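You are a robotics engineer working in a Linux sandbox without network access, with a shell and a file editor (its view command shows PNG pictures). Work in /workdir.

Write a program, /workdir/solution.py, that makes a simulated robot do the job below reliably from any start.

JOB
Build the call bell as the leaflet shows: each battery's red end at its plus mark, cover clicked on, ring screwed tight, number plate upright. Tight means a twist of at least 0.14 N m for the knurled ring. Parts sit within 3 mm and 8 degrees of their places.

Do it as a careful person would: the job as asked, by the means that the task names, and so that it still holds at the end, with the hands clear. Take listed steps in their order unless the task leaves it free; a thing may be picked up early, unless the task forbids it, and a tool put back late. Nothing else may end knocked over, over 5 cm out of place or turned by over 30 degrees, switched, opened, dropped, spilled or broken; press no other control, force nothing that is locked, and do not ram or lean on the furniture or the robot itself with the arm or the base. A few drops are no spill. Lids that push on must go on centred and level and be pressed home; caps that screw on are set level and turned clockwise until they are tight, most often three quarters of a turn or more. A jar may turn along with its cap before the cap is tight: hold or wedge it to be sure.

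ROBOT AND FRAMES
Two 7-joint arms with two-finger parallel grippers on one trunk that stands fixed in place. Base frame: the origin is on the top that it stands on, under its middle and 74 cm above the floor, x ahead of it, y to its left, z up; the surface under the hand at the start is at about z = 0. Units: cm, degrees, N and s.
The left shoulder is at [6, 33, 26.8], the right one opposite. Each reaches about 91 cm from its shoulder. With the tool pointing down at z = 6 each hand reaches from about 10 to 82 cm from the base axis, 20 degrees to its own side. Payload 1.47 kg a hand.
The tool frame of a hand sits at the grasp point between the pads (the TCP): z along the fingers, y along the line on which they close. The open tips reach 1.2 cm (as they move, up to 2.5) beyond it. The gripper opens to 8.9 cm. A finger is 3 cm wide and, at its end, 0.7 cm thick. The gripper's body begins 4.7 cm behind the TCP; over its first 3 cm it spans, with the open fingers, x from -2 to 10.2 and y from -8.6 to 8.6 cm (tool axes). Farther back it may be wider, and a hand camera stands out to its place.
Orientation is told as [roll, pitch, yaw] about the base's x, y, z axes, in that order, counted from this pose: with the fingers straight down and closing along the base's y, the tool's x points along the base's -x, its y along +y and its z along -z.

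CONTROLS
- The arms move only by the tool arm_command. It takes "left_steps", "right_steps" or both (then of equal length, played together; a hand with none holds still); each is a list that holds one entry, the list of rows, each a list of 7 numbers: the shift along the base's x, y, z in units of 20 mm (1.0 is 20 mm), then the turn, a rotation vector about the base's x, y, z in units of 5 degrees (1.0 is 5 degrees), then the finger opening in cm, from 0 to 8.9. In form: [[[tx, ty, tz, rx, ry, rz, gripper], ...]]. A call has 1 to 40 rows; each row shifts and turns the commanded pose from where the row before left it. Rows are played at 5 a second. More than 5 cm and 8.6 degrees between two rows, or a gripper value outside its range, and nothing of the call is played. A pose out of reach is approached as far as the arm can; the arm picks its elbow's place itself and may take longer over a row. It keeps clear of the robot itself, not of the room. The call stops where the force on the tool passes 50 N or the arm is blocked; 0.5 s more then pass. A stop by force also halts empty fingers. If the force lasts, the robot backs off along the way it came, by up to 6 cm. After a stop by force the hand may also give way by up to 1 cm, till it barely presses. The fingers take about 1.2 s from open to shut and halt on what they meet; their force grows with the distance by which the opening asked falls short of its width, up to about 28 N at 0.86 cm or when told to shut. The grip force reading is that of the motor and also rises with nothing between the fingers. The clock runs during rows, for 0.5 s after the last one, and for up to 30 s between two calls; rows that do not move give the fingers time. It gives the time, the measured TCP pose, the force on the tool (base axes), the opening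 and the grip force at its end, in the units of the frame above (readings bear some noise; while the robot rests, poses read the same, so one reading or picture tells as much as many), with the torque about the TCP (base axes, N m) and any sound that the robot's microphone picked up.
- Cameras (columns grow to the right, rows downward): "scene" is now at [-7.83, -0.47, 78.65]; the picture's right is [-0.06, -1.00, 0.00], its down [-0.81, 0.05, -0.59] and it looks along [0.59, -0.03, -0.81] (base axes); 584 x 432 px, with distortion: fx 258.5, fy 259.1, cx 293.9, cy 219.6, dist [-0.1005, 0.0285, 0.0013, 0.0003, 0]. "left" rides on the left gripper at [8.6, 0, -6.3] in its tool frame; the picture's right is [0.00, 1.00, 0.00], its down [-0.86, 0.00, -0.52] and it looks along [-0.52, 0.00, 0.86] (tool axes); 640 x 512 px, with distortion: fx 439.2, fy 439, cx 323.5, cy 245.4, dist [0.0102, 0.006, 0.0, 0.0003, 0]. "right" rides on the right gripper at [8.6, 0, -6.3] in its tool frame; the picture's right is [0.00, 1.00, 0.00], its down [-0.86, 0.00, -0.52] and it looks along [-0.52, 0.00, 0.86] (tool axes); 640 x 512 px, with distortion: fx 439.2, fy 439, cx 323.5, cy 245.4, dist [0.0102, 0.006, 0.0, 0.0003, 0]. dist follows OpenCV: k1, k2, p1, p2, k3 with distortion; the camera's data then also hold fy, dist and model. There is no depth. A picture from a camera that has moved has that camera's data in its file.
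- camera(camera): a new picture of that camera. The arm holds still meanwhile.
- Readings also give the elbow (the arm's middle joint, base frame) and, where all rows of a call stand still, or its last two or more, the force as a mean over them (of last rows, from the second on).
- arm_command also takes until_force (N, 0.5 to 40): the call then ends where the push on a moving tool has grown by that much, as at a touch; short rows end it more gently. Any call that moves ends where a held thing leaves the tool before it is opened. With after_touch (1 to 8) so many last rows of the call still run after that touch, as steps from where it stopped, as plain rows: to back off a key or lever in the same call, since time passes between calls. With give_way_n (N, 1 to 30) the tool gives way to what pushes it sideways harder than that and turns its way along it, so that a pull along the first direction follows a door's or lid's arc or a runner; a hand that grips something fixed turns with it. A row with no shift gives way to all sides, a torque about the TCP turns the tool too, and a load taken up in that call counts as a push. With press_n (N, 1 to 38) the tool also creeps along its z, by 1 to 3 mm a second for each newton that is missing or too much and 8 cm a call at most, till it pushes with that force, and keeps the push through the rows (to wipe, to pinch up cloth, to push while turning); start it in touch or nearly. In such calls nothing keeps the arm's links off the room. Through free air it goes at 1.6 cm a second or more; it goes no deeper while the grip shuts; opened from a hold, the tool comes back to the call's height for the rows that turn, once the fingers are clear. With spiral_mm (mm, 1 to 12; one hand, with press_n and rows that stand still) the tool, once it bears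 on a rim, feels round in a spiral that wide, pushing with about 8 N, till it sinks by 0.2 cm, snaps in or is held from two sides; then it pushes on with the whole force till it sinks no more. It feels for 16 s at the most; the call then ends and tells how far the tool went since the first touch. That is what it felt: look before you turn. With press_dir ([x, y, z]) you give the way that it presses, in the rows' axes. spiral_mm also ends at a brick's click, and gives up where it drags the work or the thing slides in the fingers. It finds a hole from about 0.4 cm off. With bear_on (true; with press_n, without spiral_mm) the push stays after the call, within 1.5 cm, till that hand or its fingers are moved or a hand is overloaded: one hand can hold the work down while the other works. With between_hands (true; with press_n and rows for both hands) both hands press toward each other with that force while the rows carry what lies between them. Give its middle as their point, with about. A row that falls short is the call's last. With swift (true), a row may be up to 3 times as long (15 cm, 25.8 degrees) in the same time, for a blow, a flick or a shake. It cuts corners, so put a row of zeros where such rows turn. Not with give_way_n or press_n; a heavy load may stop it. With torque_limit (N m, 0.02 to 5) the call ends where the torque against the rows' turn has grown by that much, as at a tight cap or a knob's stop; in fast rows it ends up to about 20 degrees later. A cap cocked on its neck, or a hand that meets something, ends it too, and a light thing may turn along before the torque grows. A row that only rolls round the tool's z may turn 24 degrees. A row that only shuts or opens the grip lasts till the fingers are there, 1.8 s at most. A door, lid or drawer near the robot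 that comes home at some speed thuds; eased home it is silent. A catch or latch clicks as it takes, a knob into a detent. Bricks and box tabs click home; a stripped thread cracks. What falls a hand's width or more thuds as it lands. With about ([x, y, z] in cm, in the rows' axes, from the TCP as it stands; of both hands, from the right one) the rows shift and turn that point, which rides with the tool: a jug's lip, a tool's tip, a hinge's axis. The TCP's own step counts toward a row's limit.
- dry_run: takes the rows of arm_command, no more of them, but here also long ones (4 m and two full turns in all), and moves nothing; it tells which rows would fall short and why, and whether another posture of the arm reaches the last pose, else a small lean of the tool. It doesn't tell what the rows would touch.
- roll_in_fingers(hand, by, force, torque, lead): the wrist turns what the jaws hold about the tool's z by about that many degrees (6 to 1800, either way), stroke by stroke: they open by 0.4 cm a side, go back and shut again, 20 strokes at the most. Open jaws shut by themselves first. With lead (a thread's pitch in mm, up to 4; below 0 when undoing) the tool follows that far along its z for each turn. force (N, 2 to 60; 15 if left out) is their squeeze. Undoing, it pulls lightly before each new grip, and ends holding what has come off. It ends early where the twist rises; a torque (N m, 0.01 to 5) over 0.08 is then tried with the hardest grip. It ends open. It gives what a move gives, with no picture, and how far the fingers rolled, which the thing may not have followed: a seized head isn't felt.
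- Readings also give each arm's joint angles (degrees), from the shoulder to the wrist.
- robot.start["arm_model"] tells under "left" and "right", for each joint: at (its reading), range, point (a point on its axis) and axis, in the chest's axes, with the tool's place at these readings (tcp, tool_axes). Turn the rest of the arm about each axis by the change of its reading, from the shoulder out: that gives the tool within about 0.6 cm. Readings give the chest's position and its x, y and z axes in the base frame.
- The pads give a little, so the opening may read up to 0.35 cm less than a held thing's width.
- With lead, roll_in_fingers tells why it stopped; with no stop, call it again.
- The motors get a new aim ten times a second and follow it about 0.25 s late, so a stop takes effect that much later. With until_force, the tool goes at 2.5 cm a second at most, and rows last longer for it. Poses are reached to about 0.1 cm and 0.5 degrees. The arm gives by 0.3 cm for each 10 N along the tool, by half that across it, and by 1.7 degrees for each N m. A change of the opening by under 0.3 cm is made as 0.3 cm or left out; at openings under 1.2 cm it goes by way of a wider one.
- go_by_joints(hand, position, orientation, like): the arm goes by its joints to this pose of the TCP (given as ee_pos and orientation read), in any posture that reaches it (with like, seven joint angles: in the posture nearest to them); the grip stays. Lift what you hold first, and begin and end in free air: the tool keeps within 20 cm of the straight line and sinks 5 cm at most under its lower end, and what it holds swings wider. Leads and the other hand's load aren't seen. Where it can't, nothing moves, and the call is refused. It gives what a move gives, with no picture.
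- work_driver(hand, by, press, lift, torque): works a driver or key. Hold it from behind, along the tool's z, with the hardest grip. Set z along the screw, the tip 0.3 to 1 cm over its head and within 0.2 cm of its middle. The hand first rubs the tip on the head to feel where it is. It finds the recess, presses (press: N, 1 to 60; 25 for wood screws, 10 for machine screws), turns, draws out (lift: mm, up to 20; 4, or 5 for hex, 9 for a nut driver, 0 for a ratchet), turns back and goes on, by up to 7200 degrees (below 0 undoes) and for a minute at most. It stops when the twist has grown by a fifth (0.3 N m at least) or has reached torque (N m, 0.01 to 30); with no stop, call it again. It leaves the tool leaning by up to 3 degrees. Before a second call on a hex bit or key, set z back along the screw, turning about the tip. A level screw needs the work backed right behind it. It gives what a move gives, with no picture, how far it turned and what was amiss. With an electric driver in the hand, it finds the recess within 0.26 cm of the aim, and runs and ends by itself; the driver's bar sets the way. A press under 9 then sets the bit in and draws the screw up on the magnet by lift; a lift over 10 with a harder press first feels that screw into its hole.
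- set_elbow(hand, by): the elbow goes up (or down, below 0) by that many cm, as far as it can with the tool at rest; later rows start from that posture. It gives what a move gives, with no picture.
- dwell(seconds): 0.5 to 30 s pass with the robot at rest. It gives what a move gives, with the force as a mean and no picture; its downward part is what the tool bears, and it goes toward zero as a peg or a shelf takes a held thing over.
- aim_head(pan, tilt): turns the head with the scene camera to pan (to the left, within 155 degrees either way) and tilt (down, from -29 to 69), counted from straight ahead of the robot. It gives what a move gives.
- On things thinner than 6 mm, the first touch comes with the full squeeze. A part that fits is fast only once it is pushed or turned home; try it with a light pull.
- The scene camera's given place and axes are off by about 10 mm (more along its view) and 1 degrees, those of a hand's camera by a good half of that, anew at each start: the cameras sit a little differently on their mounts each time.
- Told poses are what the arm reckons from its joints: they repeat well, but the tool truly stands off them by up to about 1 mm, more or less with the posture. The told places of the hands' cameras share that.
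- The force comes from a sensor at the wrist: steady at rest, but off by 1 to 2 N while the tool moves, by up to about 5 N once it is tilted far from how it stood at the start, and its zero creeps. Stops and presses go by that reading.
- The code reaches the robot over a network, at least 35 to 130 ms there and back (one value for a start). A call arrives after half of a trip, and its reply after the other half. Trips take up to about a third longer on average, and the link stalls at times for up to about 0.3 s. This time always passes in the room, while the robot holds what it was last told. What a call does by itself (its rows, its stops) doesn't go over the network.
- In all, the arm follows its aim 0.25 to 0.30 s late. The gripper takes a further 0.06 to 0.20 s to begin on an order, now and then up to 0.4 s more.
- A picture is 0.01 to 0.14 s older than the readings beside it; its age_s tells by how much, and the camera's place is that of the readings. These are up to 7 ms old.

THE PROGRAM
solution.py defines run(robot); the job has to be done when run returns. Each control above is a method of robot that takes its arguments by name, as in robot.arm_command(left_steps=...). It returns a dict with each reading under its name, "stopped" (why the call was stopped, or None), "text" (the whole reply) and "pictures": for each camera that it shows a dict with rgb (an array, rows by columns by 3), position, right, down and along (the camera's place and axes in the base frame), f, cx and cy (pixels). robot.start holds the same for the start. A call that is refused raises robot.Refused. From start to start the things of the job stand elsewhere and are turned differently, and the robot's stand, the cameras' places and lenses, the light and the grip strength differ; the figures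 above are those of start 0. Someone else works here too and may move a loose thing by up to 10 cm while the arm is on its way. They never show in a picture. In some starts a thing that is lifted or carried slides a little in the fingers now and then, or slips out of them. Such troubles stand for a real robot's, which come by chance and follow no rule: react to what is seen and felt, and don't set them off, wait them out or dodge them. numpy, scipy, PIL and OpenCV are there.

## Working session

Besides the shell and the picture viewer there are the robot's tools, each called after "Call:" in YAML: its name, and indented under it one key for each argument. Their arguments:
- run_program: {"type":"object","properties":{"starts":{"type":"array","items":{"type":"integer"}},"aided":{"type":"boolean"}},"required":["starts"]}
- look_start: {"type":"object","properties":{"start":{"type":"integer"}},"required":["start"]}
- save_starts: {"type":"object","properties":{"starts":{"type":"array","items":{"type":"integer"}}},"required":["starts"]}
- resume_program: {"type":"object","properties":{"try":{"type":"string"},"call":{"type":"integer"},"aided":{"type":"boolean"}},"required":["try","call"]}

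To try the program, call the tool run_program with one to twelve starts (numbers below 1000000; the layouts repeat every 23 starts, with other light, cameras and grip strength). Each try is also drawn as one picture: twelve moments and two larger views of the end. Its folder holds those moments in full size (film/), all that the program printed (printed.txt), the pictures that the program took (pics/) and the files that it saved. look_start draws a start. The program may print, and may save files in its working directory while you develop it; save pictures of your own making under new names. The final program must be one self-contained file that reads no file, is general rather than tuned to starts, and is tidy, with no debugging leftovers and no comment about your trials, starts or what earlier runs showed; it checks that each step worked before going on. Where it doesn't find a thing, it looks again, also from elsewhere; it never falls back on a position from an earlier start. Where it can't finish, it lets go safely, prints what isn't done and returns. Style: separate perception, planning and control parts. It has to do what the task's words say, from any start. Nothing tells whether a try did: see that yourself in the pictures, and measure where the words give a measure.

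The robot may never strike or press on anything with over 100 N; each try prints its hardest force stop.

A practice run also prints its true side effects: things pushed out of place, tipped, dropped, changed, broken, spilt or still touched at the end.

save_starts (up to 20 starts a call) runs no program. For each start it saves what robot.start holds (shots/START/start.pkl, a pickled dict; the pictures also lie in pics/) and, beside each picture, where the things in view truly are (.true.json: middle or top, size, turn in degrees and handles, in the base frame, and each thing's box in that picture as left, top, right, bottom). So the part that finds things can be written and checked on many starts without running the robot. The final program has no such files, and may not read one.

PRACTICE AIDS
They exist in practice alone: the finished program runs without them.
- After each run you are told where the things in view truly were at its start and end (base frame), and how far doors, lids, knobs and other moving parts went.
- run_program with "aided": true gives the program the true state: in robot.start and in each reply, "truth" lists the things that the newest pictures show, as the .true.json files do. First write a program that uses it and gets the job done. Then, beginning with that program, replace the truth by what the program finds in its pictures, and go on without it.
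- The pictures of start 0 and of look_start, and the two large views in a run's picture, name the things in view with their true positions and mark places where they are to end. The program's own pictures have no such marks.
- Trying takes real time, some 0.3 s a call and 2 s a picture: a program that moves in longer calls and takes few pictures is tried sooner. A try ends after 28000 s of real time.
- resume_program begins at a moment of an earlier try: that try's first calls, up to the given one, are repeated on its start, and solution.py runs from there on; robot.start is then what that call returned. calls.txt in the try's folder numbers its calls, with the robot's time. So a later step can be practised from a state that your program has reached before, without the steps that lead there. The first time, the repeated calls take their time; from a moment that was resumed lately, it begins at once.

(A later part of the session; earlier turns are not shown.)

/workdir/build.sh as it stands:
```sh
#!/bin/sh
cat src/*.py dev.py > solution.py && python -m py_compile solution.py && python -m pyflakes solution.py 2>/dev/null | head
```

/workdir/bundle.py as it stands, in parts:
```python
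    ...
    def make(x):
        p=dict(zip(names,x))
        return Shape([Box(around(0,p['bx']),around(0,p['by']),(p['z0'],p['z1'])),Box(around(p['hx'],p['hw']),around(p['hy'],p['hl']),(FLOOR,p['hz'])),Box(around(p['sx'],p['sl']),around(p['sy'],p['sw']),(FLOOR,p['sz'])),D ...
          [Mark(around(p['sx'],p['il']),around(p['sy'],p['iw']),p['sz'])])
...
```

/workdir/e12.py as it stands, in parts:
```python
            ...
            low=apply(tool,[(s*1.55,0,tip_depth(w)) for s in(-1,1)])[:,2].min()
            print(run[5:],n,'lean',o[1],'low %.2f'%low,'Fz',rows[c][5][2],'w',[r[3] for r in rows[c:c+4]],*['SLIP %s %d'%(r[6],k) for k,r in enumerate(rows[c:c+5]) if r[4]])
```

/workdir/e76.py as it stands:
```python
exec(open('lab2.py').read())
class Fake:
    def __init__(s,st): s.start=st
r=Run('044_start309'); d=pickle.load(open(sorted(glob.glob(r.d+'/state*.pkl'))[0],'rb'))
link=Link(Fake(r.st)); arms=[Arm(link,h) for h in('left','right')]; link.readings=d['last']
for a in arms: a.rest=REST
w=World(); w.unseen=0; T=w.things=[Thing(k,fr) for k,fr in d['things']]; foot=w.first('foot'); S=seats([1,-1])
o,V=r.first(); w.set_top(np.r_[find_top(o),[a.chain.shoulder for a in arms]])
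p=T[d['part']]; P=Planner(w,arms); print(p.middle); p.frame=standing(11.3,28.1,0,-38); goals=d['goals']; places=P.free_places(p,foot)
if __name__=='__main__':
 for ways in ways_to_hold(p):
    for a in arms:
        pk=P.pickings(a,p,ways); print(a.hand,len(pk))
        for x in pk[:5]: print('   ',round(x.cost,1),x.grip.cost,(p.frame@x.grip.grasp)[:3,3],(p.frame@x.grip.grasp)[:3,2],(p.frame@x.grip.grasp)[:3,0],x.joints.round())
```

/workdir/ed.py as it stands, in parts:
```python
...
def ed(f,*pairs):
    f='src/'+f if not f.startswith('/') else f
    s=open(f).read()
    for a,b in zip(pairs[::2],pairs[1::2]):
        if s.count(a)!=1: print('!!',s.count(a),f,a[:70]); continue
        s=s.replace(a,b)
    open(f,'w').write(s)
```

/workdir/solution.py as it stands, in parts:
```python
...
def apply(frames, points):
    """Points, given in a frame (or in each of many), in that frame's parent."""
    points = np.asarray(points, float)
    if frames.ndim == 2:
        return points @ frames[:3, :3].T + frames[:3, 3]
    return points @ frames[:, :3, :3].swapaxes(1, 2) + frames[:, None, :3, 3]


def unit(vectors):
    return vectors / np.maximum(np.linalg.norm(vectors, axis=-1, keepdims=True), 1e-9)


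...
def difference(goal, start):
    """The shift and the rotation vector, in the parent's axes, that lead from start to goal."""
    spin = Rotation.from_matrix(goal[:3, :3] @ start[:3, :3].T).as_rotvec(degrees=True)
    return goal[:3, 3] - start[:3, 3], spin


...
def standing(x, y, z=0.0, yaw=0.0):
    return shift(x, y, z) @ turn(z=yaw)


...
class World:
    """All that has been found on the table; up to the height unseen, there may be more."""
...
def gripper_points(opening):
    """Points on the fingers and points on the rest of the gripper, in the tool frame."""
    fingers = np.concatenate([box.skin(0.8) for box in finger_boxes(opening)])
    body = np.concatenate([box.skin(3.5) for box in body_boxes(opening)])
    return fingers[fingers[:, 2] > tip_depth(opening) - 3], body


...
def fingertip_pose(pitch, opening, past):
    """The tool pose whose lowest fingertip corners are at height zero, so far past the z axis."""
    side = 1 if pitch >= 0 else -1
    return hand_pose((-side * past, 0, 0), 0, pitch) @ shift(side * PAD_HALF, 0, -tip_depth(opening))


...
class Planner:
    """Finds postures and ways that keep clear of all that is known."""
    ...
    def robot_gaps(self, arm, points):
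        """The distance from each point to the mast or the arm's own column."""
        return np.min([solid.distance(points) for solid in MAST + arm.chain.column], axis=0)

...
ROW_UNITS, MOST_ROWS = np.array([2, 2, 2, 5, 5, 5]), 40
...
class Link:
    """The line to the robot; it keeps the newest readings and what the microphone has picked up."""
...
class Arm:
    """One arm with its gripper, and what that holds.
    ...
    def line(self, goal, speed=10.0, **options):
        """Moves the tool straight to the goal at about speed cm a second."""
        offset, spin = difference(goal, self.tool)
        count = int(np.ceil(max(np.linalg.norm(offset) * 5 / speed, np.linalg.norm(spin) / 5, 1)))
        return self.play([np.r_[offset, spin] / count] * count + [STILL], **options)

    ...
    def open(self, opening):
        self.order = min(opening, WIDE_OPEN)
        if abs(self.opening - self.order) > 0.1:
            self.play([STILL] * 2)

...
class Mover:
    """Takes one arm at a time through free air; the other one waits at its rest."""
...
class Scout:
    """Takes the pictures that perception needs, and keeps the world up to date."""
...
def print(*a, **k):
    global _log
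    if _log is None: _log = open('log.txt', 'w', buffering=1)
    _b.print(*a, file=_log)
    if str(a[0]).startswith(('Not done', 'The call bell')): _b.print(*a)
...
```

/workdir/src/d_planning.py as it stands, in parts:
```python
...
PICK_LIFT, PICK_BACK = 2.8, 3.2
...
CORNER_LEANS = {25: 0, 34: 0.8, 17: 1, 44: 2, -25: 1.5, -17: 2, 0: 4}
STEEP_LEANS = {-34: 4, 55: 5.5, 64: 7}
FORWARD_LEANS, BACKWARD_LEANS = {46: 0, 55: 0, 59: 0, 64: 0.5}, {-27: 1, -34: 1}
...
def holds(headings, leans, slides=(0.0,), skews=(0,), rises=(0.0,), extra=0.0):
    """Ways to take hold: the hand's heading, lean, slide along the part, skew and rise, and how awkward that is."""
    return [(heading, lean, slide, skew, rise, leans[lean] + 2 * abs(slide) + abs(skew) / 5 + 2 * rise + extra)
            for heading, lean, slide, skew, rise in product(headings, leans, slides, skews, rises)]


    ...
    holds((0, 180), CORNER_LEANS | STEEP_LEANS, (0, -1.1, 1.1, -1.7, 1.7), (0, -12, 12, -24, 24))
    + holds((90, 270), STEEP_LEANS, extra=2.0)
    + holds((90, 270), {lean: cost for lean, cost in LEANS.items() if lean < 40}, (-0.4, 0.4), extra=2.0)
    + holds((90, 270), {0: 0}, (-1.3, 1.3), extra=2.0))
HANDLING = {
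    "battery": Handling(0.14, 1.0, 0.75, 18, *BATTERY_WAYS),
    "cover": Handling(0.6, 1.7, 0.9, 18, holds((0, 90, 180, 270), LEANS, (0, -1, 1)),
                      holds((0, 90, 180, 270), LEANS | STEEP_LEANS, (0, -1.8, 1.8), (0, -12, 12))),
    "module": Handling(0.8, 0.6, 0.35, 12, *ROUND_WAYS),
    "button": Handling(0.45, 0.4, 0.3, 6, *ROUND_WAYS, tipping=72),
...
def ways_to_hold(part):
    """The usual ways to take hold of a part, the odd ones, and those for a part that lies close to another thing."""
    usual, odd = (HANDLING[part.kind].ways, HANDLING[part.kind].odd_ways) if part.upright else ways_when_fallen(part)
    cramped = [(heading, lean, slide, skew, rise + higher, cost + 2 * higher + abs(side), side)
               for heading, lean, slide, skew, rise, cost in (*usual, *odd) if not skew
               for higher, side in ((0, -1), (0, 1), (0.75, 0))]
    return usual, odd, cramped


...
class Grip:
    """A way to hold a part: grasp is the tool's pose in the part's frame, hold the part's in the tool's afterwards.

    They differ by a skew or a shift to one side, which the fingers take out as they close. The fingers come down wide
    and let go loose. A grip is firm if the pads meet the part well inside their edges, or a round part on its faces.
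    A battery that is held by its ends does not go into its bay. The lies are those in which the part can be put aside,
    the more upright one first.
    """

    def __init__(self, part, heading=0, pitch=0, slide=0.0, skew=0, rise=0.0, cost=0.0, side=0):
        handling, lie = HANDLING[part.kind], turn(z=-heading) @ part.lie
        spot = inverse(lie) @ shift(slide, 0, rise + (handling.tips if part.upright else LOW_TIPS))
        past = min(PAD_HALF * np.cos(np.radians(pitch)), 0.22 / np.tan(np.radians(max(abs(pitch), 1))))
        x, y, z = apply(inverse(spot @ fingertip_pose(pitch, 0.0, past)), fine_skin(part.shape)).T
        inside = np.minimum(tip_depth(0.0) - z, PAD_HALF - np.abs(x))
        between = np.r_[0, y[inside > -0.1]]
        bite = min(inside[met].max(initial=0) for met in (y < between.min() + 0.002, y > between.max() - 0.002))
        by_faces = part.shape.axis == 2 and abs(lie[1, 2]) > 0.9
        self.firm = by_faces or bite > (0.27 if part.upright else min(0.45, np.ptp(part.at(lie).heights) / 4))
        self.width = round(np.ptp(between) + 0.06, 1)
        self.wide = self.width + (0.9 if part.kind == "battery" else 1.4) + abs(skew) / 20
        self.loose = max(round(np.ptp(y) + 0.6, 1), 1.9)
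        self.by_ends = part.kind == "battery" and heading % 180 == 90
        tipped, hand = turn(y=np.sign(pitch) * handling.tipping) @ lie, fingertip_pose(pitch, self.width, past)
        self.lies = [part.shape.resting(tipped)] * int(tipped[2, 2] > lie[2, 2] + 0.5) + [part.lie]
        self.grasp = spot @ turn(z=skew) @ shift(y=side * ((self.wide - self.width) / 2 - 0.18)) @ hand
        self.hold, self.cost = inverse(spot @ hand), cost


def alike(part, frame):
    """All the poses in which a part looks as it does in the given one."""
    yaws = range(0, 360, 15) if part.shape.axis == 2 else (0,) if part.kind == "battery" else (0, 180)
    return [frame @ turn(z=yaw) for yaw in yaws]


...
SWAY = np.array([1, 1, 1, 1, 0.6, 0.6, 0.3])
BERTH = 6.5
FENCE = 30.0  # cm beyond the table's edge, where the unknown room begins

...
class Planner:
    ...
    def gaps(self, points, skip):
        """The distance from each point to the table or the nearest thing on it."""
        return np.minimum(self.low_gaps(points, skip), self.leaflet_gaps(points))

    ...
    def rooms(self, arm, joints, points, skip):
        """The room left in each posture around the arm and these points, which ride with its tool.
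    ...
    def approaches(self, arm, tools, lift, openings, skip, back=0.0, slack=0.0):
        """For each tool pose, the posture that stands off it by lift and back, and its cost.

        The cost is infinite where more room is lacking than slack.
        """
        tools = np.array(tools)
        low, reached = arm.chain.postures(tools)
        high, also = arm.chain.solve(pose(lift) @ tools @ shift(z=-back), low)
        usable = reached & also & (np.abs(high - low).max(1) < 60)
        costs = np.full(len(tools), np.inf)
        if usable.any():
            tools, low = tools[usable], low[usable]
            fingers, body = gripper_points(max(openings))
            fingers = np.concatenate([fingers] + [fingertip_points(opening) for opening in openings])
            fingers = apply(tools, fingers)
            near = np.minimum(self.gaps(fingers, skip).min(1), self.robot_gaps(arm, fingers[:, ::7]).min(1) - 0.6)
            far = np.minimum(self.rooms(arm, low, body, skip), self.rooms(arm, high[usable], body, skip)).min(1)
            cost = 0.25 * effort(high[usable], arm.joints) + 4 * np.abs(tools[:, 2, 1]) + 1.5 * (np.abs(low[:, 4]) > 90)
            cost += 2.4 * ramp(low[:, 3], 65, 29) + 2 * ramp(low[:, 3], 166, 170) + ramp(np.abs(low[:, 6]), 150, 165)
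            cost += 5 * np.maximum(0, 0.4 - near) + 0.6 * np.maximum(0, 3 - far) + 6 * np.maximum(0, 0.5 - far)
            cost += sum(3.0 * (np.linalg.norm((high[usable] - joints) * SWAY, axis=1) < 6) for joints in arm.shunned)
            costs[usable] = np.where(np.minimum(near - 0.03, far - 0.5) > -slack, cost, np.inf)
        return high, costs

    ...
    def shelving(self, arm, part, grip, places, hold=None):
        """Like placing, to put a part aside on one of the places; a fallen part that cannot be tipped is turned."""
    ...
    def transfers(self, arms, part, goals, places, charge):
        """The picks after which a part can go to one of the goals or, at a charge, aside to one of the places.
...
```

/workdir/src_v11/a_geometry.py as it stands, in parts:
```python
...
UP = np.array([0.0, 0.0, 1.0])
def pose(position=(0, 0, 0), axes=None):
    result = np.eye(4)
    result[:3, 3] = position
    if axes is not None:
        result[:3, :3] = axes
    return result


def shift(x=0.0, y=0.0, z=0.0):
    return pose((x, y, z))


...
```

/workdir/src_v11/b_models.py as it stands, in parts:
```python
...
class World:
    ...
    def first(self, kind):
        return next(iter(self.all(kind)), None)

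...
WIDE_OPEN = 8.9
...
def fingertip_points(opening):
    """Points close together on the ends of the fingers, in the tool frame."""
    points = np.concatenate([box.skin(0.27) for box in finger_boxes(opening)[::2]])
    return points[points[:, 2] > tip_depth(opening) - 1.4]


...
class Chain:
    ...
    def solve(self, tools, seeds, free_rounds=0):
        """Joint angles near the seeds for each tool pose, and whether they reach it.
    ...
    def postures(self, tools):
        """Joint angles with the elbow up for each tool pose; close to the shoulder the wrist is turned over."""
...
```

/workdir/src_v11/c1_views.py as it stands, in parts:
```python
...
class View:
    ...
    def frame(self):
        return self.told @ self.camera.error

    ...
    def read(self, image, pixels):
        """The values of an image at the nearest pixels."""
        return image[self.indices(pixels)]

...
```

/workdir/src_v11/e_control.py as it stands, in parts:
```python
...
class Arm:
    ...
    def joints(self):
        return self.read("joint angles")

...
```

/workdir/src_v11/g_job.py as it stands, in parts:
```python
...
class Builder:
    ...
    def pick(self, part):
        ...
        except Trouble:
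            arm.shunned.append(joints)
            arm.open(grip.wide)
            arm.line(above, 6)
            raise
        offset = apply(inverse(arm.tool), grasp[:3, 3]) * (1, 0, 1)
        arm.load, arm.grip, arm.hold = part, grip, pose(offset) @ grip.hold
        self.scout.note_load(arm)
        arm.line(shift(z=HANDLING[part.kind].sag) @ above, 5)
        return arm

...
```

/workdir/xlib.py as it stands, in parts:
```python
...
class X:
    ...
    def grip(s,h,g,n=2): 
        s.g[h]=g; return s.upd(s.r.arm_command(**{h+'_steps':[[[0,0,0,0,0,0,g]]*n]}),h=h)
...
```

```bash
cd /workdir && grep -H "would meet the robot" runs/0[234]*/log.txt | grep " ar " | sed 's/runs\///; s/log.txt//; s/F \[.*Mz//; s/hand out of reach.*short by/short/' | cut -c1-170 | awk -F/ '{c[$1]++; if(c[$1]<3)print}' | head -30; cat src/*.py > solution.py && cat >> solution.py <<'EOF'

def run(robot):
    import re
    link = Link(robot); arm = Arm(link, 'left'); P = Planner(World(), [arm, Arm(link, 'right')])
    def dry(goal):
        o, s = difference(goal, arm.tool)
        t = robot.dry_run(left_steps=[[[*(np.r_[o, s] / ROW_UNITS).tolist(), arm.order]]])['text']
        m = re.search(r'row \d+: ([^;)]*); short by ([\d.]+)', t)
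        return (float(m.group(2)), m.group(1)[:25]) if m else (0.0, '')
    def gap(tool):
        f, b = gripper_points(round(arm.opening, 1))
        return round(P.robot_gaps(arm, apply(tool, f)).min(), 1), round(P.robot_gaps(arm, apply(tool, b)).min(), 1)
    def probe(make):
        lo, hi = 0.0, 5.0
        for _ in range(6):
            mid = (lo + hi) / 2
            if dry(make(mid))[0] > 0: lo = mid
            else: hi = mid
        return round(hi, 1), gap(make(hi)), dry(make(lo - 1))
    c = arm.chain.shoulder * (1, 1, 0); u = unit(np.array([11.3, 28.1, 0]) - c); heading = np.degrees(np.arctan2(-u[1], -u[0]))
    near = lambda p, z, lean, o: min((standing(*p[:2], z, h) @ fingertip_pose(lean, o, 0.0) for h in (heading, heading + 180)), key=lambda g: np.linalg.norm(difference(g, arm.tool)[1]))
    for opening in (5.8, 8.9):
        for lean in (55, 64):
            arm.line(near(c + 12 * u, 2.0, lean, 5.0)); arm.open(opening)
            for z in (0.14, 0.8, 1.5, 3.0):
                print('column', opening, lean, z, probe(lambda d: near(c + (6 + d) * u, z, lean, 5.0)))
EOF
```

```text
021_start5/:   #50 t97 cpu0.0 ar l [22.2, -27.36, 14.62] [6.1, 26.9, 47.6]  0.01 w 8.88  ["left short 0.3 cm and 0.0 degrees)"]
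021_start5/:   #115 t217 cpu1.4 ar l [17.43, -29.6, 6.06] [5.7, 26.8, 50.0]  -0.02 w 2.31  ["left short 0.3 cm and 1.0 degrees)"]
023_start28/:   #43 t86 cpu0.1 ar r [16.61, -34.26, 4.76] [0.0, -25.0, 172.0]  0.02 w 1.39  ["right short 1.0 cm and 0.0 degrees)"]
029_start120/:   #91 t169 cpu0.0 ar r [16.65, -34.32, 6.0] [-0.2, -24.6, 172.1]  -0.02 w 2.28 {'until_force': 5} ["right short 0.3 cm and 0.0 degrees)"]
029_start120/:   #104 t196 cpu0.0 ar r [17.0, -34.2, 6.82] [0.1, -25.0, -175.9]  -0.03 w 2.88 {'until_force': 12} ["right short 0.5 cm and 0.0 degrees)"]
033_start143/:   #52 t110 cpu0.0 ar r [16.98, -34.19, 6.94] [-0.1, -25.0, -175.9]  -0.01 w 2.92 {'until_force': 12} ["right short 0.5 cm and 0.0 degrees)"]
033_start143/:   #53 t110 cpu0.0 ar r [17.0, -34.19, 6.94] [-0.1, -25.0, -175.9]  0.0 w 2.92 {'until_force': 12} ["right short 0.6 cm and 0.0 degrees)"]
036_start166/:   #39 t80 cpu0.0 ar r [16.73, -34.3, 6.2] [-0.1, -25.0, 172.6]  0.02 w 2.31 {'until_force': 12} ["right short 0.3 cm and 0.0 degrees)"]
036_start166/:   #40 t81 cpu0.0 ar r [16.73, -34.3, 6.2] [-0.1, -25.0, 172.6]  0.01 w 2.31  ["right short 0.3 cm and 0.0 degrees)"]
037_start189/:   #51 t102 cpu0.0 ar r [16.58, -34.34, 6.27] [-0.4, -25.1, 172.1]  0.01 w 2.36 {'until_force': 12} ["right short 0.3 cm and 0.0 degrees)"]
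038_start212/:   #69 t247 cpu0.0 ar r [17.05, -34.16, 7.0] [0.1, -25.2, -175.7]  0.02 w 2.91 {'until_force': 12} ["right short 0.5 cm and 0.0 degrees)"]
038_start212/:   #70 t247 cpu0.0 ar r [17.05, -34.16, 7.01] [0.1, -25.2, -175.8]  0.02 w 2.91 {'until_force': 12} ["right short 0.4 cm and 0.0 degrees)"]
038_start235/:   #53 t108 cpu0.0 ar r [17.04, -34.23, 6.88] [-0.1, -24.7, -175.6]  0.03 w 2.92 {'until_force': 12} ["right short 0.5 cm and 0.0 degrees)"]
038_start235/:   #54 t109 cpu0.0 ar r [17.06, -34.24, 6.89] [-0.1, -24.7, -175.6]  0.02 w 2.92 {'until_force': 12} ["right short 0.6 cm and 0.0 degrees)"]
040_start258/:   #37 t83 cpu0.0 ar r [16.67, -34.3, 6.13] [-0.1, -25.0, 172.0]  0.02 w 2.27 {'until_force': 12} ["right short 0.3 cm and 0.0 degrees)"]
040_start258/:   #40 t86 cpu0.0 ar r [16.65, -34.3, 5.95] [-0.1, -24.9, 172.0]  -0.02 w 2.27 {'until_force': 5} ["right short 0.3 cm and 0.0 degrees)"]
040_start281/:   #36 t76 cpu0.0 ar r [16.7, -34.32, 6.16] [0.1, -24.9, 172.2]  0.0 w 2.32 {'until_force': 12} ["right short 0.4 cm and 0.0 degrees)"]
040_start281/:   #37 t77 cpu0.0 ar r [16.72, -34.3, 6.22] [0.1, -24.9, 172.1]  0.0 w 2.32 {'until_force': 12} ["right short 0.4 cm and 0.0 degrees)"]
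041_start143/:   #255 t572 cpu0.0 ar r [16.71, -34.32, 6.19] [0.2, -25.0, 171.8]  -0.05 w 2.23 {'until_force': 12} ["right short 0.3 cm and 0.0 degrees)"]
041_start143/:   #256 t573 cpu0.0 ar r [16.71, -34.32, 6.19] [0.2, -25.0, 171.8]  -0.04 w 2.23  ["right short 0.3 cm and 0.0 degrees)"]
```

Call:
resume_program:
  try: "043_start309"
  call: 53

```text
start 309: the program ran to its end; ended at 114 s after 118 calls; force stops 0; side effects: none; picture: runs/048_start309/film.png
truly, at the start (base frame, cm): call bell foot middle [45.7, 8.2, 1.4], turned 85.0 degrees; bell battery middle [25.5, 19.6, 1.7], turned 160.0 degrees; bell battery middle [16.0, 18.6, 1.5], turned -174.0 degrees; radio module middle [64.2, 19.7, 2.1], turned -66.0 degrees; bell button middle [71.2, 17.7, 1.8], turned 20.0 degrees; table number plate middle [62.6, 5.6, 4.0], turned 178.0 degrees; battery cover middle [16.4, 4.7, 2.1], turned 132.0 degrees; knurled ring middle [62.9, 12.1, 2.1], turned 178.0 degrees; call bell leaflet middle [35.3, -14.7, 13.3], turned -173.0 degrees; bell parts board middle [63.0, 13.1, 1.0], turned 178.0 degrees; battery board middle [21.6, 9.5, 0.9], turned -165.0 degrees
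truly, at the end (base frame, cm): call bell foot middle [45.7, 8.2, 1.4], turned 85.0 degrees; bell battery middle [11.3, 28.1, 0.7], turned -38.0 degrees; radio module middle [64.2, 19.7, 2.1], turned -66.0 degrees; bell button middle [71.2, 17.7, 1.8], turned 20.0 degrees; table number plate middle [62.6, 5.6, 4.0], turned 178.0 degrees; battery cover middle [16.4, 4.7, 2.1], turned 132.0 degrees; knurled ring middle [62.9, 12.1, 2.1], turned 178.0 degrees; battery board middle [21.6, 9.5, 0.9], turned -165.0 degrees; call bell leaflet middle [35.3, -14.7, 13.3], turned -173.0 degrees
column 5.8 55 0.14 (2.6, (np.float64(1.7), np.float64(1.2)), (2.1, 'the arm would meet the ro'))
column 5.8 55 0.8 (3.2, (np.float64(2.6), np.float64(1.8)), (1.4, 'the arm would meet the ro'))
column 5.8 55 1.5 (3.2, (np.float64(2.9), np.float64(1.8)), (1.4, 'the arm would meet the ro'))
column 5.8 55 3.0 (3.2, (np.float64(3.1), np.float64(1.8)), (1.4, 'the arm would meet the ro'))
column 5.8 64 0.14 (2.4, (np.float64(1.9), np.float64(3.4)), (1.7, 'the arm would meet the ro'))
column 5.8 64 0.8 (2.7, (np.float64(2.4), np.float64(3.6)), (1.4, 'the arm would meet the ro'))
column 5.8 64 1.5 (2.7, (np.float64(2.7), np.float64(3.6)), (1.4, 'the arm would meet the ro'))
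column 5.8 64 3.0 (2.7, (np.float64(3.0), np.float64(3.6)), (1.4, 'the arm would meet the ro'))
column 8.9 55 0.14 (1.6, (np.float64(2.4), np.float64(0.3)), (1.4, 'the arm would meet the ro'))
column 8.9 55 0.8 (1.6, (np.float64(2.8), np.float64(0.3)), (1.4, 'the arm would meet the ro'))
column 8.9 55 1.5 (1.6, (np.float64(3.1), np.float64(0.3)), (1.4, 'the arm would meet the ro'))
column 8.9 55 3.0 (1.6, (np.float64(3.1), np.float64(0.3)), (1.4, 'the arm would meet the ro'))
column 8.9 64 0.14 (1.3, (np.float64(2.5), np.float64(2.3)), (1.4, 'the arm would meet the ro'))
column 8.9 64 0.8 (1.3, (np.float64(2.7), np.float64(2.3)), (1.2, 'the arm would meet the ro'))
column 8.9 64 1.5 (1.2, (np.float64(2.9), np.float64(2.2)), (1.4, 'the arm would meet the ro'))
column 8.9 64 3.0 (1.2, (np.float64(3.1), np.float64(2.2)), (1.4, 'the arm would meet the ro'))
```

```bash
cd /workdir && cat > p1.py <<'EOF'
from ed import ed
ed('d_planning.py',
'''    cramped = [(heading, lean, slide, skew, rise + higher, cost + 2 * higher + abs(side), side)
               for heading, lean, slide, skew, rise, cost in (*usual, *odd) if not skew
               for higher, side in ((0, -1), (0, 1), (0.75, 0))]''',
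'''    cramped = [(heading, lean, slide, skew, rise + higher, cost + 1 + higher, side, gaping)
               for heading, lean, slide, skew, rise, cost in (*usual, *odd)
               for higher, side, gaping in ((0, -1, False), (0, 1, False), (0.75, 0, False), (0, 0, True))
               if gaping or not skew]''',
'''    + holds((90, 270), STEEP_LEANS, extra=2.0)
''','''    + holds((90, 270), STEEP_LEANS, (0, -0.4), (0, -10, 10), extra=2.0)
''',
'''    They differ by a skew or a shift to one side, which the fingers take out as they close. The fingers come down wide
    and let go loose. A grip is firm if the pads meet the part well inside their edges, or a round part on its faces.
    A battery that is held by its ends does not go into its bay. The lies are those in which the part can be put aside,
    the more upright one first.
''','''    They differ by a skew or a shift to one side, which the fingers take out as they close. The fingers come down wide,
    or gaping to straddle the arm's column, and let go loose. A grip is firm if the pads meet the part well inside
    their edges, or a round part on its faces. A battery that is held by its ends does not go into its bay.
    The lies are those in which the part can be put aside, the more upright one first.
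''',
'cost=0.0, side=0):','cost=0.0, side=0, gaping=False):',
'''        self.wide = self.width + (0.9''','''        self.wide = WIDE_OPEN if gaping else self.width + (0.9''',
'''BERTH = 6.5
''','''BERTH, COLUMN_BERTH = 6.5, 8.1  # cm that the robot keeps round its other arm, and from a column's axis to the fingers
''',
'''            fingers, body = gripper_points(max(openings))
            fingers = np.concatenate([fingers] + [fingertip_points(opening) for opening in openings])
            fingers = apply(tools, fingers)
            near = np.minimum(self.gaps(fingers, skip).min(1), self.robot_gaps(arm, fingers[:, ::7]).min(1) - 0.6)
''','''            fingers, body = gripper_points(max(openings))
            column = np.linalg.norm((apply(tools, fingers) - arm.chain.shoulder)[..., :2], axis=2) - COLUMN_BERTH
            fingers = apply(tools, np.concatenate([fingers] + [fingertip_points(opening) for opening in openings]))
            near = np.c_[self.gaps(fingers, skip), self.robot_gaps(arm, fingers[:, ::7]) - 0.6, column].min(1)
''')
ed('g_job.py','''        arm.line(shift(z=HANDLING[part.kind].sag) @ above, 5)
''','''        arm.line(shift(z=HANDLING[part.kind].sag) @ above @ shift(z=-PICK_BACK * (grip.wide == WIDE_OPEN)), 5)
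''')
EOF
python p1.py; cat > e77.py <<'EOF'
__name__='x'
exec(open('e76.py').read())
c=arms[0].chain.shoulder
for kind,r in (('battery',7.2),('module',8.5)):
  q=p if kind=='battery' else w.first(kind); f0=q.frame
  for a in (-130,-100,-70,-43,-20,0,30):
    q.frame=standing(c[0]+r*np.cos(np.radians(a)),c[1]+r*np.sin(np.radians(a)),0,a+90); t=time.time()
    pl=P.transfers(arms,q,goals if kind=='battery' else alike(q,foot.frame@S[kind][0]),places,6)
    print(kind,a,[(x.arm.hand[0],float(round(x.cost,1)),float(x.grip.cost),float(x.grip.wide),x.joints.round()) for x in pl[:2]],'%.0fs'%(time.time()-t))
  q.frame=standing(30,30,0,0)
EOF
python e77.py
```

```text
[25.51 19.7   1.68]
battery -130 [] 5s
battery -100 [] 5s
battery -70 [] 5s
battery -43 [] 5s
battery -20 [] 5s
battery 0 [] 5s
battery 30 [] 5s
module -130 [] 3s
module -100 [] 3s
module -70 [] 3s
module -43 [] 3s
module -20 [] 3s
module 0 [] 3s
module 30 [] 2s
```

```bash
cd /workdir && cat > e78.py <<'EOF'
__name__='x'
exec(open('e76.py').read())
a=arms[0]; c=a.chain.shoulder
for way in [(h,l,s,k,0,0,0,True) for h in (90,270) for l in (55,64) for s in (0,-0.4) for k in (0,10,-10)]:
    g=Grip(p,*way); tool=p.frame@g.grasp
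    if tool[0,2]>0: continue
    f,b=gripper_points(8.9); q,ok=a.chain.postures(tool[None])
    hi,ok2=a.chain.solve((pose(2.8*UP)@tool@shift(z=-3.2))[None],q)
    print(way[:4],g.firm,'col %.1f'%np.linalg.norm((apply(tool,f)-c)[:,:2],axis=1).min(),'low %.2f'%apply(tool,f)[:,2].min(),ok,ok2,q[0].round(),P.rooms(a,q,b,[p])[0])
tool=p.frame@Grip(p,270,64,-0.4,0,0,0,0,True).grasp
if tool[0,2]>0: tool=p.frame@Grip(p,90,64,-0.4,0,0,0,0,True).grasp
rng=np.random.default_rng(0); seeds=rng.uniform(*a.chain.limits.T,(300,7)); q,ok=a.chain.solve(np.repeat(tool[None],300,0),seeds,40)
print(a.chain.limits.T); 
for x in q[ok][np.argsort(np.abs(q[ok][:,2]))][:12]: print(x.round(),P.rooms(a,x[None],b,[p])[0])
EOF
python e78.py
```

```text
[25.51 19.7   1.68]
(270, 55, 0, 0) True col 1.5 low 0.74 [ True] [ True] [-70.  49.  37. 147. 168. -46.  35.] [  1.99  31.43 -28.56   8.45]
(270, 55, 0, 10) True col 1.3 low 0.74 [ True] [ True] [-80.  49.  38. 149. 167. -45.  37.] [  1.99  32.62 -31.31   5.21]
(270, 55, 0, -10) True col 1.8 low 0.74 [ True] [ True] [-59.  49.  36. 145. 169. -48.  34.] [  1.99  30.37 -21.12  12.25]
(270, 55, -0.4, 0) True col 1.5 low 0.74 [ True] [ True] [-70.  49.  37. 146. 168. -47.  35.] [  1.99  31.71 -26.21   8.39]
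(270, 55, -0.4, 10) True col 1.3 low 0.74 [ True] [ True] [-80.  49.  37. 148. 168. -45.  36.] [  1.99  32.9  -31.31   5.35]
(270, 55, -0.4, -10) True col 2.0 low 0.74 [ True] [False] [-102.   11.   75.  170.    6.   61. -166.] [  1.99  30.65 -18.72  22.65]
(270, 64, 0, 0) True col 1.5 low 0.60 [ True] [ True] [ -82.   19.   42.  165.    4.   63. -166.] [  0.39  32.03 -23.99  16.94]
(270, 64, 0, 10) True col 1.3 low 0.60 [ True] [ True] [ -94.   18.   44.  167.    4.   62. -166.] [  0.39  33.3  -29.35  15.15]
(270, 64, 0, -10) True col 2.1 low 0.60 [ True] [ True] [ -71.   19.   40.  163.    4.   65. -166.] [  0.39  30.86 -16.5   19.17]
(270, 64, -0.4, 0) True col 1.6 low 0.60 [ True] [ True] [ -82.   19.   42.  164.    4.   64. -166.] [  0.39  32.31 -21.61  16.83]
(270, 64, -0.4, 10) True col 1.3 low 0.60 [ True] [ True] [ -93.   18.   44.  167.    4.   62. -166.] [  0.39  33.58 -28.72  15.07]
(270, 64, -0.4, -10) True col 2.1 low 0.60 [ True] [ True] [ -70.   20.   40.  162.    4.   65. -166.] [  0.39  31.14 -14.11  19.02]
[[-169.  -63.  -90.   29. -169.  -89. -166.]
 [ 169.  110.   90.  170.  169.  170.  166.]]
[ -38.   50.    0.  140. -165.  -54.   -3.] [ -0.97  32.31 -21.61  15.75]
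[ -37.   50.   -1.  140. -164.  -55.   -4.] [ -0.96  32.31 -21.61  16.09]
[ -39.   50.    2.  140. -166.  -54.   -1.] [ -0.97  32.31 -21.61  15.34]
[ -42.   50.    5.  139. -168.  -54.    2.] [ -0.97  32.31 -21.61  14.38]
[ -33.   50.   -5.  140. -160.  -56.   -8.] [ -0.91  32.31 -21.61  17.56]
[ -44.   50.    6.  139. -169.  -54.    3.] [ -0.96  32.31 -21.61  13.99]
[ -44.   50.    6.  139. -169.  -54.    3.] [ -0.96  32.31 -21.61  13.98]
[ -44.   50.    6.  139. -169.  -54.    3.] [ -0.96  32.31 -21.61  13.96]
[ -44.   50.    6.  139. -169.  -54.    3.] [ -0.96  32.31 -21.61  13.95]
[ -44.   50.    6.  139. -169.  -54.    3.] [ -0.96  32.31 -21.61  13.95]
[ -44.   50.    6.  139. -169.  -54.    3.] [ -0.96  32.31 -21.61  13.95]
[ -44.   50.    6.  139. -169.  -54.    3.] [ -0.96  32.31 -21.61  13.95]
```

```bash
cd /workdir && sed -i 's/standing(11.3,28.1,0,-38)/standing(11.3,28.1,0,52)/' e76.py && sed -i 's/\[:12\]/[::8]/' e78.py && python e78.py
```

```text
[25.51 19.7   1.68]
(90, 55, 0, 0) True col 7.5 low 0.74 [ True] [False] [ -23.   17.   57.  159.  -13.   69. -166.] [ 0.81 18.36 -6.08 29.61]
(90, 55, 0, 10) True col 6.7 low 0.74 [ True] [False] [ -30.   16.   57.  160.  -10.   68. -166.] [ 0.99 20.84 -7.54 28.85]
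(90, 55, 0, -10) True col 7.5 low 0.74 [ True] [False] [109.  17. -57. 159.  13.  68. 166.] [-0.39 16.28 -6.08 35.97]
(90, 55, -0.4, 0) True col 7.8 low 0.74 [ True] [False] [ -22.   17.   56.  158.  -13.   69. -166.] [ 1.02 18.12 -3.69 29.76]
(90, 55, -0.4, 10) True col 7.1 low 0.74 [ True] [False] [ -28.   17.   56.  159.  -10.   68. -166.] [ 0.72 20.6  -5.18 29.  ]
(90, 55, -0.4, -10) True col 7.8 low 0.74 [ True] [False] [108.  17. -56. 158.  13.  69. 166.] [-0.21 16.04 -3.68 36.07]
(90, 64, 0, 0) True col 7.9 low 0.60 [ True] [ True] [  -3.   25.   37.  152.  -12.   75. -166.] [ 0.31 15.19  7.58 32.5 ]
(90, 64, 0, 10) True col 7.1 low 0.60 [ True] [ True] [ -10.   24.   37.  152.  -10.   74. -166.] [ 0.39 17.94  6.16 31.5 ]
(90, 64, 0, -10) True col 7.8 low 0.60 [ True] [ True] [ 89.  25. -37. 152.  12.  75. 166.] [ 0.31 12.88  7.58 38.17]
(90, 64, -0.4, 0) True col 8.2 low 0.60 [ True] [ True] [  -3.   25.   37.  151.  -12.   75. -166.] [ 0.31 14.95  9.98 32.56]
(90, 64, -0.4, 10) True col 7.5 low 0.60 [ True] [ True] [  -9.   24.   36.  151.  -10.   74. -166.] [ 0.14 17.69  8.53 31.63]
(90, 64, -0.4, -10) True col 8.2 low 0.60 [ True] [ True] [ 88.  25. -37. 151.  12.  75. 166.] [ 0.23 12.64  9.97 38.25]
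[[-169.  -63.  -90.   29. -169.  -89. -166.]
 [ 169.  110.   90.  170.  169.  170.  166.]]
[  53.   53.  -15.  127. -169.  -66.  -13.] [-0.79 10.48  9.98 42.22]
[  53.   53.  -15.  127. -169.  -66.  -13.] [-0.79 10.48  9.98 42.22]
[  53.   53.  -15.  127. -169.  -66.  -13.] [-0.79 10.48  9.98 42.22]
[ 23.  54.  18. 127. 169. -66.  16.] [-1.1   8.01  9.98 37.98]
[ 22.  54.  20. 128. 168. -66.  17.] [-1.12  7.93  9.98 37.77]
[  -2.   25.   37.  151.  -12.   75. -166.] [ 0.31 14.95  9.98 32.56]
[  -2.   25.   37.  151.  -12.   75. -166.] [ 0.31 14.95  9.98 32.56]
[  -3.   25.   37.  151.  -12.   75. -166.] [ 0.31 14.95  9.98 32.55]
[ 82.  25. -38. 151.  15.  76. 166.] [ 0.31 14.95  9.98 38.38]
[ 82.  25. -38. 151.  15.  76. 166.] [ 0.31 14.95  9.98 38.38]
[ 82.  25. -38. 151.  15.  76. 166.] [ 0.31 14.95  9.98 38.38]
[ 82.  25. -38. 151.  15.  76. 166.] [ 0.31 14.95  9.98 38.38]
[ 83.  26. -39. 151.  15.  76. 166.] [ 0.31 14.95  9.98 38.46]
[ -11.   28.   44.  151.  -16.   76. -162.] [ 0.31 14.95  9.98 31.18]
[ -2.  67.  46. 130. 148. -74.  44.] [ 0.    7.29  9.98 33.21]
[ 95.  31. -48. 150.  21.  78. 159.] [ 0.31 14.95  9.98 39.53]
[ -18.   32.   50.  150.  -20.   78. -158.] [ 0.31 14.95  9.98 29.02]
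[ -21.   35.   52.  150.  -22.   79. -155.] [ 0.31 14.95  9.98 27.9 ]
[102.  37. -54. 150.  26.  81. 154.] [ 0.31 14.95  9.98 40.41]
[ -27.   39.   56.  150.  -26.   81. -151.] [ 0.31 14.95  9.98 25.73]
[108.  43. -59. 149.  31.  84. 149.] [ 0.31 14.95 -4.32 39.23]
[-16.  85.  60. 133. 136. -86.  64.] [ 0.31  7.85  9.98 27.35]
[  95.   86.  -61.  134. -134.  -89.  -64.] [ 0.31  8.25  9.98 41.54]
[ -34.   49.   62.  149.  -33.   86. -143.] [ 0.31 14.95  9.98 21.86]
[-18.  88.  62. 134. 134. -89.  67.] [ 0.31  8.01  9.98 26.37]
[-18.  88.  62. 134. 134. -89.  67.] [ 0.31  8.02  9.98 26.27]
[ -37.   54.   63.  148.  -36.   89. -140.] [ 0.31 14.95  9.98 20.09]
[ -52.   90.   71.  144.  -51.  114. -117.] [ 0.31 14.95  9.98 11.23]
[ -58.  110.   72.  142.  -56.  130. -106.] [ 0.31 14.95  9.98 10.52]
```

```bash
cd /workdir && sed -i 's/for l in (55,64) for s in (0,-0.4) for k in (0,10,-10)/for l in (60,62,64) for s in (-0.4,-0.55,-0.7) for k in (0,)/; /^tool=p.frame/,$d' e78.py && cat >> e78.py <<'EOF'
    print('    ',P.shelving(a,p,g,places)[0], apply(tool,b)[:,2].min())
m=w.first('module'); m.frame=standing(c[0]+8.5,c[1],0,0)
for way in [(180,l,s,0,0,0,0,True) for l in (46,55,64) for s in (0,-0.7)]:
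    g=Grip(m,*way); tool=m.frame@g.grasp; q,ok=a.chain.postures(tool[None]); hi,ok2=a.chain.solve((pose(2.8*UP)@tool@shift(z=-3.2))[None],q)
    print(way[:4],g.firm,'col %.1f'%np.linalg.norm((apply(tool,f)-c)[:,:2],axis=1).min(),ok,ok2,q[0].round(),hi[0].round(),P.rooms(a,q,b,[m])[0],P.shelving(a,m,g,places)[0])
EOF
python e78.py
```

```text
[25.51 19.7   1.68]
(90, 60, -0.4, 0) True col 8.0 low 0.66 [ True] [ True] [  -9.   21.   44.  154.  -13.   72. -166.] [ 0.85 16.34  3.9  31.61]
     3.1873189907063857 1.105143344980727
(90, 60, -0.55, 0) True col 8.2 low 0.66 [ True] [ True] [  -9.   22.   44.  154.  -13.   72. -166.] [ 0.77 16.25  4.8  31.66]
     3.2011835349934588 1.105143344980727
(90, 60, -0.7, 0) False col 8.3 low 0.66 [ True] [ True] [  -9.   22.   43.  154.  -13.   72. -166.] [ 0.69 16.15  5.7  31.71]
     3.1972229107885797 1.105143344980727
(90, 62, -0.4, 0) True col 8.1 low 0.63 [ True] [ True] [  -6.   23.   40.  153.  -12.   74. -166.] [ 0.73 15.64  6.94 32.21]
     3.4821757541001306 0.7495689869897508
(90, 62, -0.55, 0) True col 8.3 low 0.63 [ True] [ True] [  -5.   23.   40.  152.  -12.   74. -166.] [ 0.73 15.55  7.84 32.23]
     3.4877430573378048 0.7495689869897508
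(90, 62, -0.7, 0) False col 8.4 low 0.63 [ True] [ True] [  -5.   23.   40.  152.  -12.   74. -166.] [ 0.66 15.45  8.74 32.25]
     3.493123018984998 0.7495689869897508
(90, 64, -0.4, 0) True col 8.2 low 0.60 [ True] [ True] [  -3.   25.   37.  151.  -12.   75. -166.] [ 0.31 14.95  9.98 32.56]
     inf 0.39325196308502974
(90, 64, -0.55, 0) True col 8.4 low 0.60 [ True] [ True] [  -2.   25.   37.  151.  -12.   75. -166.] [ 0.31 14.85 10.87 32.58]
     inf 0.39325196308502974
(90, 64, -0.7, 0) False col 8.5 low 0.60 [ True] [ True] [  -2.   25.   37.  150.  -12.   75. -166.] [ 0.31 14.76 11.77 32.6 ]
     inf 0.39325196308502974
(180, 46, 0, 0) True col 8.6 [ True] [ True] [-18.  35.  21. 140. 169. -54.  15.] [-28.  29.  32. 138. 169. -64.  16.] [  3.71  30.23 -11.36  28.76] 0.5304223930014967
(180, 46, -0.7, 0) False col 9.2 [ True] [ True] [-18.  36.  21. 138. 169. -55.  14.] [-27.  30.  31. 137. 169. -64.  16.] [ 3.71 30.17 -7.16 28.76] 0.533641518078558
(180, 55, 0, 0) True col 9.0 [ True] [False] [ 64.  18. -59. 157.  14.  72. 166.] [ 84.  17. -82. 152.  12.  83. 166.] [ 2.71 30.34  2.21 33.01] 0.8933807729457461
(180, 55, -0.7, 0) False col 9.6 [ True] [False] [ 62.  18. -57. 155.  14.  72. 166.] [ 80.  17. -78. 150.  12.  83. 166.] [ 2.71 30.26  6.46 33.09] 0.8947181678097975
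(180, 64, 0, 0) True col 9.4 [ True] [ True] [ 43.  25. -39. 149.  13.  78. 166.] [ 53.  22. -51. 144.  11.  87. 166.] [ 1.1  30.1  15.97 33.12] 2.0810512296641317
(180, 64, -0.7, 0) False col 10.0 [ True] [ True] [ 42.  26. -38. 148.  13.  78. 166.] [ 51.  23. -49. 143.  11.  88. 166.] [ 1.1  30.02 20.22 33.2 ] 2.0331192704108494
```

```bash
cd /workdir && cat > p1.py <<'EOF'
from ed import ed
ed('d_planning.py','STEEP_LEANS, (0, -0.4), (0, -10, 10), extra=2.0)','STEEP_LEANS, (0, -0.55), extra=2.0)','STEEP_LEANS = {-34: 4, 55: 5.5, 64: 7}','STEEP_LEANS = {-34: 4, 55: 5.5, 60: 6.4, 64: 7}')
EOF
python p1.py; sed -i 's/q.frame=standing(30,30,0,0)/q.frame=standing(80,30,0,0)/' e77.py; python e77.py | cut -c1-150; cat src/*.py dev.py > solution.py; cat >> solution.py <<'EOF'
_cv = Mover.clear_view
def _clear(self):
    for a in self.arms: a.open(WIDE_OPEN)
    _cv(self)
Mover.clear_view = _clear
_si = Scout.__init__
def _sinit(self, link, mover):
    link.robot.start = dict(link.robot.start, pictures={h: link.robot._r.camera(camera=h)['pictures'][h] for h in ('left', 'right')})
    _si(self, link, mover)
Scout.__init__ = _sinit
EOF
```

```text
[25.51 19.7   1.68]
battery -130 [] 5s
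battery -100 [] 6s
battery -70 [] 5s
battery -43 [] 5s
battery -20 [('l', 24.3, 10.5, 8.9, array([ 84.,  19., -61., 149.,  12.,  83., 166.]))] 5s
battery 0 [('l', 24.2, 10.5, 8.9, array([ 64.,  19., -61., 149.,  12.,  83., 166.]))] 5s
battery 30 [('l', 24.2, 10.5, 8.9, array([ 34.,  19., -61., 149.,  12.,  83., 166.]))] 5s
module -130 [] 3s
module -100 [] 3s
module -70 [] 3s
module -43 [] 3s
module -20 [] 3s
module 0 [] 3s
module 30 [] 2s
```

Call:
resume_program:
  try: "043_start309"
  call: 42

```text
start 309: the program ran to its end; ended at 465 s after 201 calls; force stops 0; side effects: none; picture: runs/049_start309/film.png
truly, at the start (base frame, cm): call bell foot middle [45.7, 8.2, 1.4], turned 85.0 degrees; bell battery middle [25.5, 19.6, 1.7], turned 160.0 degrees; bell battery middle [16.0, 18.6, 1.5], turned -174.0 degrees; radio module middle [64.2, 19.7, 2.1], turned -66.0 degrees; bell button middle [71.2, 17.7, 1.8], turned 20.0 degrees; table number plate middle [62.6, 5.6, 4.0], turned 178.0 degrees; battery cover middle [16.4, 4.7, 2.1], turned 132.0 degrees; knurled ring middle [62.9, 12.1, 2.1], turned 178.0 degrees; call bell leaflet middle [35.3, -14.7, 13.3], turned -173.0 degrees; bell parts board middle [63.0, 13.1, 1.0], turned 178.0 degrees; battery board middle [21.6, 9.5, 0.9], turned -165.0 degrees
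truly, at the end (base frame, cm): call bell foot middle [45.7, 8.2, 1.4], turned 85.0 degrees; bell battery middle [9.3, 26.8, 0.7], turned -54.0 degrees; bell battery middle [16.0, 18.6, 1.5], turned -174.0 degrees; radio module middle [64.2, 19.7, 2.1], turned -66.0 degrees; bell button middle [71.2, 17.7, 1.8], turned 20.0 degrees; table number plate middle [62.6, 5.6, 4.0], turned 178.0 degrees; battery cover middle [16.4, 4.7, 2.1], turned 132.0 degrees; knurled ring middle [62.9, 12.1, 2.1], turned 178.0 degrees
Not done: battery, battery, cover, module, button, ring, plate (the battery could not be fitted)
```

```bash
cd /workdir && ./build.sh; grep "^locate\|^plans\|^battery" runs/049_start309/log.txt | cut -c1-150 | head -12; cat >> e78.py <<'EOF'
print()
for x,y,yaw in ((11.3,28.1,52),(11.3,28.1,47),(9.3,26.8,36),(9.3,26.8,28)):
  p.frame=standing(x,y,0,yaw)
  for way in [(90,l,-0.55,k,0,0,0,True) for l in (60,) for k in (0,-6)]:
    g=Grip(p,*way); tool=p.frame@g.grasp; q,ok=a.chain.postures(tool[None]); hi,ok2=a.chain.solve((pose(2.8*UP)@tool@shift(z=-3.2))[None],q)
    print(x,yaw,way[:4],g.firm,'col %.1f'%np.linalg.norm((apply(tool,f)-c)[:,:2],axis=1).min(),ok,ok2,q[0].round(),hi[0].round(),P.rooms(a,q,b,[p,m])[0],P.rooms(a,hi,b,[p,m])[0])
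EOF
python e78.py | tail -8
```

```text
locate battery [11.25 28.19  0.74] yaw -128.7 tilt 0.0 [0.71 0.72]
plans [('left', np.float64(25.1), 10.5)]
battery: the left arm fell short
locate battery [11.49 27.96  0.7 ] yaw -128.2 tilt 0.0 [0.58 0.66]
plans [('left', np.float64(27.8), 10.5)]
battery: the fingers did not close on it
locate battery [ 9.27 26.91  0.91] yaw -142.8 tilt 0.5 [0.67 0.68]
plans []
battery: there is no way to get hold of it
locate battery [ 9.23 26.89  0.72] yaw -142.2 tilt 0.0 [0.54 0.74]
plans []
battery: there is no way to get hold of it
11.3 52 (90, 60, -0.55, 0) True col 8.2 [ True] [ True] [  -9.   22.   44.  154.  -13.   72. -166.] [ -24.   19.   61.  149.  -11.   83. -166.] [ 0.77 16.25  4.8  31.66] [ 4.   16.75 21.39 29.3 ]
11.3 52 (90, 60, -0.55, -6) True col 8.4 [ True] [ True] [ 92.  22. -44. 154.  14.  73. 166.] [107.  19. -61. 149.  11.  83. 166.] [ 0.36 14.86  4.81 37.45] [ 4.01 15.2  21.43 36.43]
11.3 47 (90, 60, -0.55, 0) True col 8.5 [ True] [ True] [ 92.  22. -44. 154.  14.  73. 166.] [107.  19. -61. 149.  12.  83. 166.] [ 0.35 15.05  4.82 37.47] [ 4.07 15.42 21.45 36.48]
11.3 47 (90, 60, -0.55, -6) True col 8.1 [ True] [ True] [ 95.  21. -43. 154.  12.  72. 166.] [111.  18. -60. 150.  10.  83. 166.] [ 0.03 13.81  4.8  37.33] [ 3.81 14.02 21.37 36.2 ]
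9.3 36 (90, 60, -0.55, 0) True col 7.8 [ True] [ True] [   8.   21.   43.  154.  -12.   72. -166.] [  -8.   18.   61.  150.  -10.   82. -166.] [ 0.08 11.94  3.57 33.42] [ 3.39 12.05 20.12 31.93]
9.3 36 (90, 60, -0.55, -6) True col 8.2 [ True] [ True] [  11.   22.   44.  154.  -14.   72. -166.] [  -4.   19.   62.  150.  -11.   83. -166.] [ 0.15 11.03  3.65 33.77] [ 3.4  11.03 20.27 32.32]
9.3 28 (90, 60, -0.55, 0) True col 8.3 [ True] [ True] [  13.   22.   44.  154.  -14.   73. -166.] [  -3.   19.   62.  150.  -12.   83. -166.] [ 0.04 10.75  3.68 33.9 ] [ 3.52 10.71 20.31 32.45]
9.3 28 (90, 60, -0.55, -6) True col 7.9 [ True] [ True] [115.  21. -44. 154.  12.  72. 166.] [130.  18. -61. 150.  10.  83. 166.] [ 0.03 10.1   3.67 36.62] [ 3.43  9.99 20.24 35.22]
```

```bash
cd /workdir && awk '/^plans/{n++} n>=1&&n<3' runs/049_start309/log.txt | grep -v " go l\|picture" | sed 's/left hand out of reach, approached as far as the arm can//' | cut -c1-260 | head -30
```

```text
plans [('left', np.float64(25.1), 10.5)]
   check battery 0.45 [-0.05  0.06  0.   -0.04  0.03  0.11]
   #27 t124 cpu0.0 ar l [12.88, 26.88, 5.67] [0.0, 60.0, -38.4] F [0.2, -0.7, -0.2] Mz -0.05 w 8.88 {'until_force': 12} [": row 6 (row 6: the arm would meet the robot's body; short by 0.3 cm and 0.0 degrees)"]
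   #28 t125 cpu0.0 ar l [12.88, 26.95, 5.66] [0.0, 59.9, -38.4] F [0.5, -0.3, -0.1] Mz 0.01 w 8.88 {'until_force': 12} [": row 1 (row 1: the arm would meet the robot's body; short by 0.3 cm and 0.0 degrees)"]
   #29 t126 cpu0.0 ar l [12.87, 26.95, 5.66] [0.1, 59.9, -38.3] F [0.4, -0.3, -0.2] Mz 0.0 w 8.88 {'until_force': 12} [": row 1 (row 1: the arm would meet the robot's body; short by 0.3 cm and 0.0 degrees)"]
   #30 t127 cpu0.0 ar l [12.87, 26.95, 5.66] [0.0, 59.9, -38.4] F [0.4, -0.4, -0.1] Mz 0.0 w 8.88  [": row 1 (row 1: the arm would meet the robot's body; short by 0.3 cm and 0.0 degrees)"]
battery: the left arm fell short
   level 0.63 0.71 tilt 0.6
locate battery [11.49 27.96  0.7 ] yaw -128.2 tilt 0.0 [0.58 0.66]
   misfit 39.57 -1.70 56.1
   misfit 38.65 -1.70 123.9
plans [('left', np.float64(27.8), 10.5)]
   check battery 0.82 [-0.04  0.11  0.   -0.03  0.02 -0.33]
   #39 t148 cpu0.0 ar l [12.97, 26.82, 5.46] [-0.3, 60.0, -38.6] F [0.0, -0.9, 0.3] Mz -0.09 w 8.88 {'until_force': 12} 
   #40 t149 cpu0.0 ar l [12.87, 26.92, 5.47] [-0.2, 60.0, -38.5] F [-0.2, -0.8, 0.0] Mz -0.09 w 8.88 {'until_force': 12} 
   #41 t150 cpu0.0 ar l [12.98, 26.91, 5.46] [1.2, 60.0, -37.8] F [0.3, -0.7, 0.2] Mz -0.03 w 8.88 {'until_force': 12} 
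   #42 t153 cpu0.0 ar l [12.86, 26.86, 2.61] [-0.9, 59.7, -39.1] F [0.0, -0.8, 0.2] Mz -0.08 w 8.88 {'until_force': 5} 
   #43 t156 cpu0.0 ar l [13.09, 26.73, 2.68] [-0.4, 60.0, -38.7] F [1.5, -1.5, 1.7] Mz -0.07 w 0.0  ['stopped in row 2 (left hand): the held thing left the tool; the commanded pose is now the measured one']
   #44 t158 cpu0.0 ar l [13.01, 26.79, 2.61] [-0.5, 60.2, -38.9] F [-0.2, -0.7, 0.0] Mz -0.09 w 8.88  
   #45 t159 cpu0.0 ar l [12.91, 26.83, 5.46] [0.1, 59.8, -38.3] F [0.1, -0.8, 0.0] Mz -0.08 w 8.88  
battery: the fingers did not close on it
boards battery board 0.5072351860219422 [(array([21.99,  9.55,  0.48]), 0.8190027680147303)]
   follow battery board [0.72 0.67 0.57] change [-0.03 -0.02  0.   -0.   -0.   -0.22]
boards parts board 0.7147178778836449 [(array([62.95, 13.42,  0.98]), 0.7683388467456804)]
   follow parts board [0.65 0.57 0.47] change [ 0.1   0.01  0.    0.01 -0.    0.25]
   level 0.71 0.88 tilt 0.5
locate battery [ 9.27 26.91  0.91] yaw -142.8 tilt 0.5 [0.67 0.68]
   misfit 41.14 -1.49 41.5
   misfit 40.33 -1.49 138.5
```

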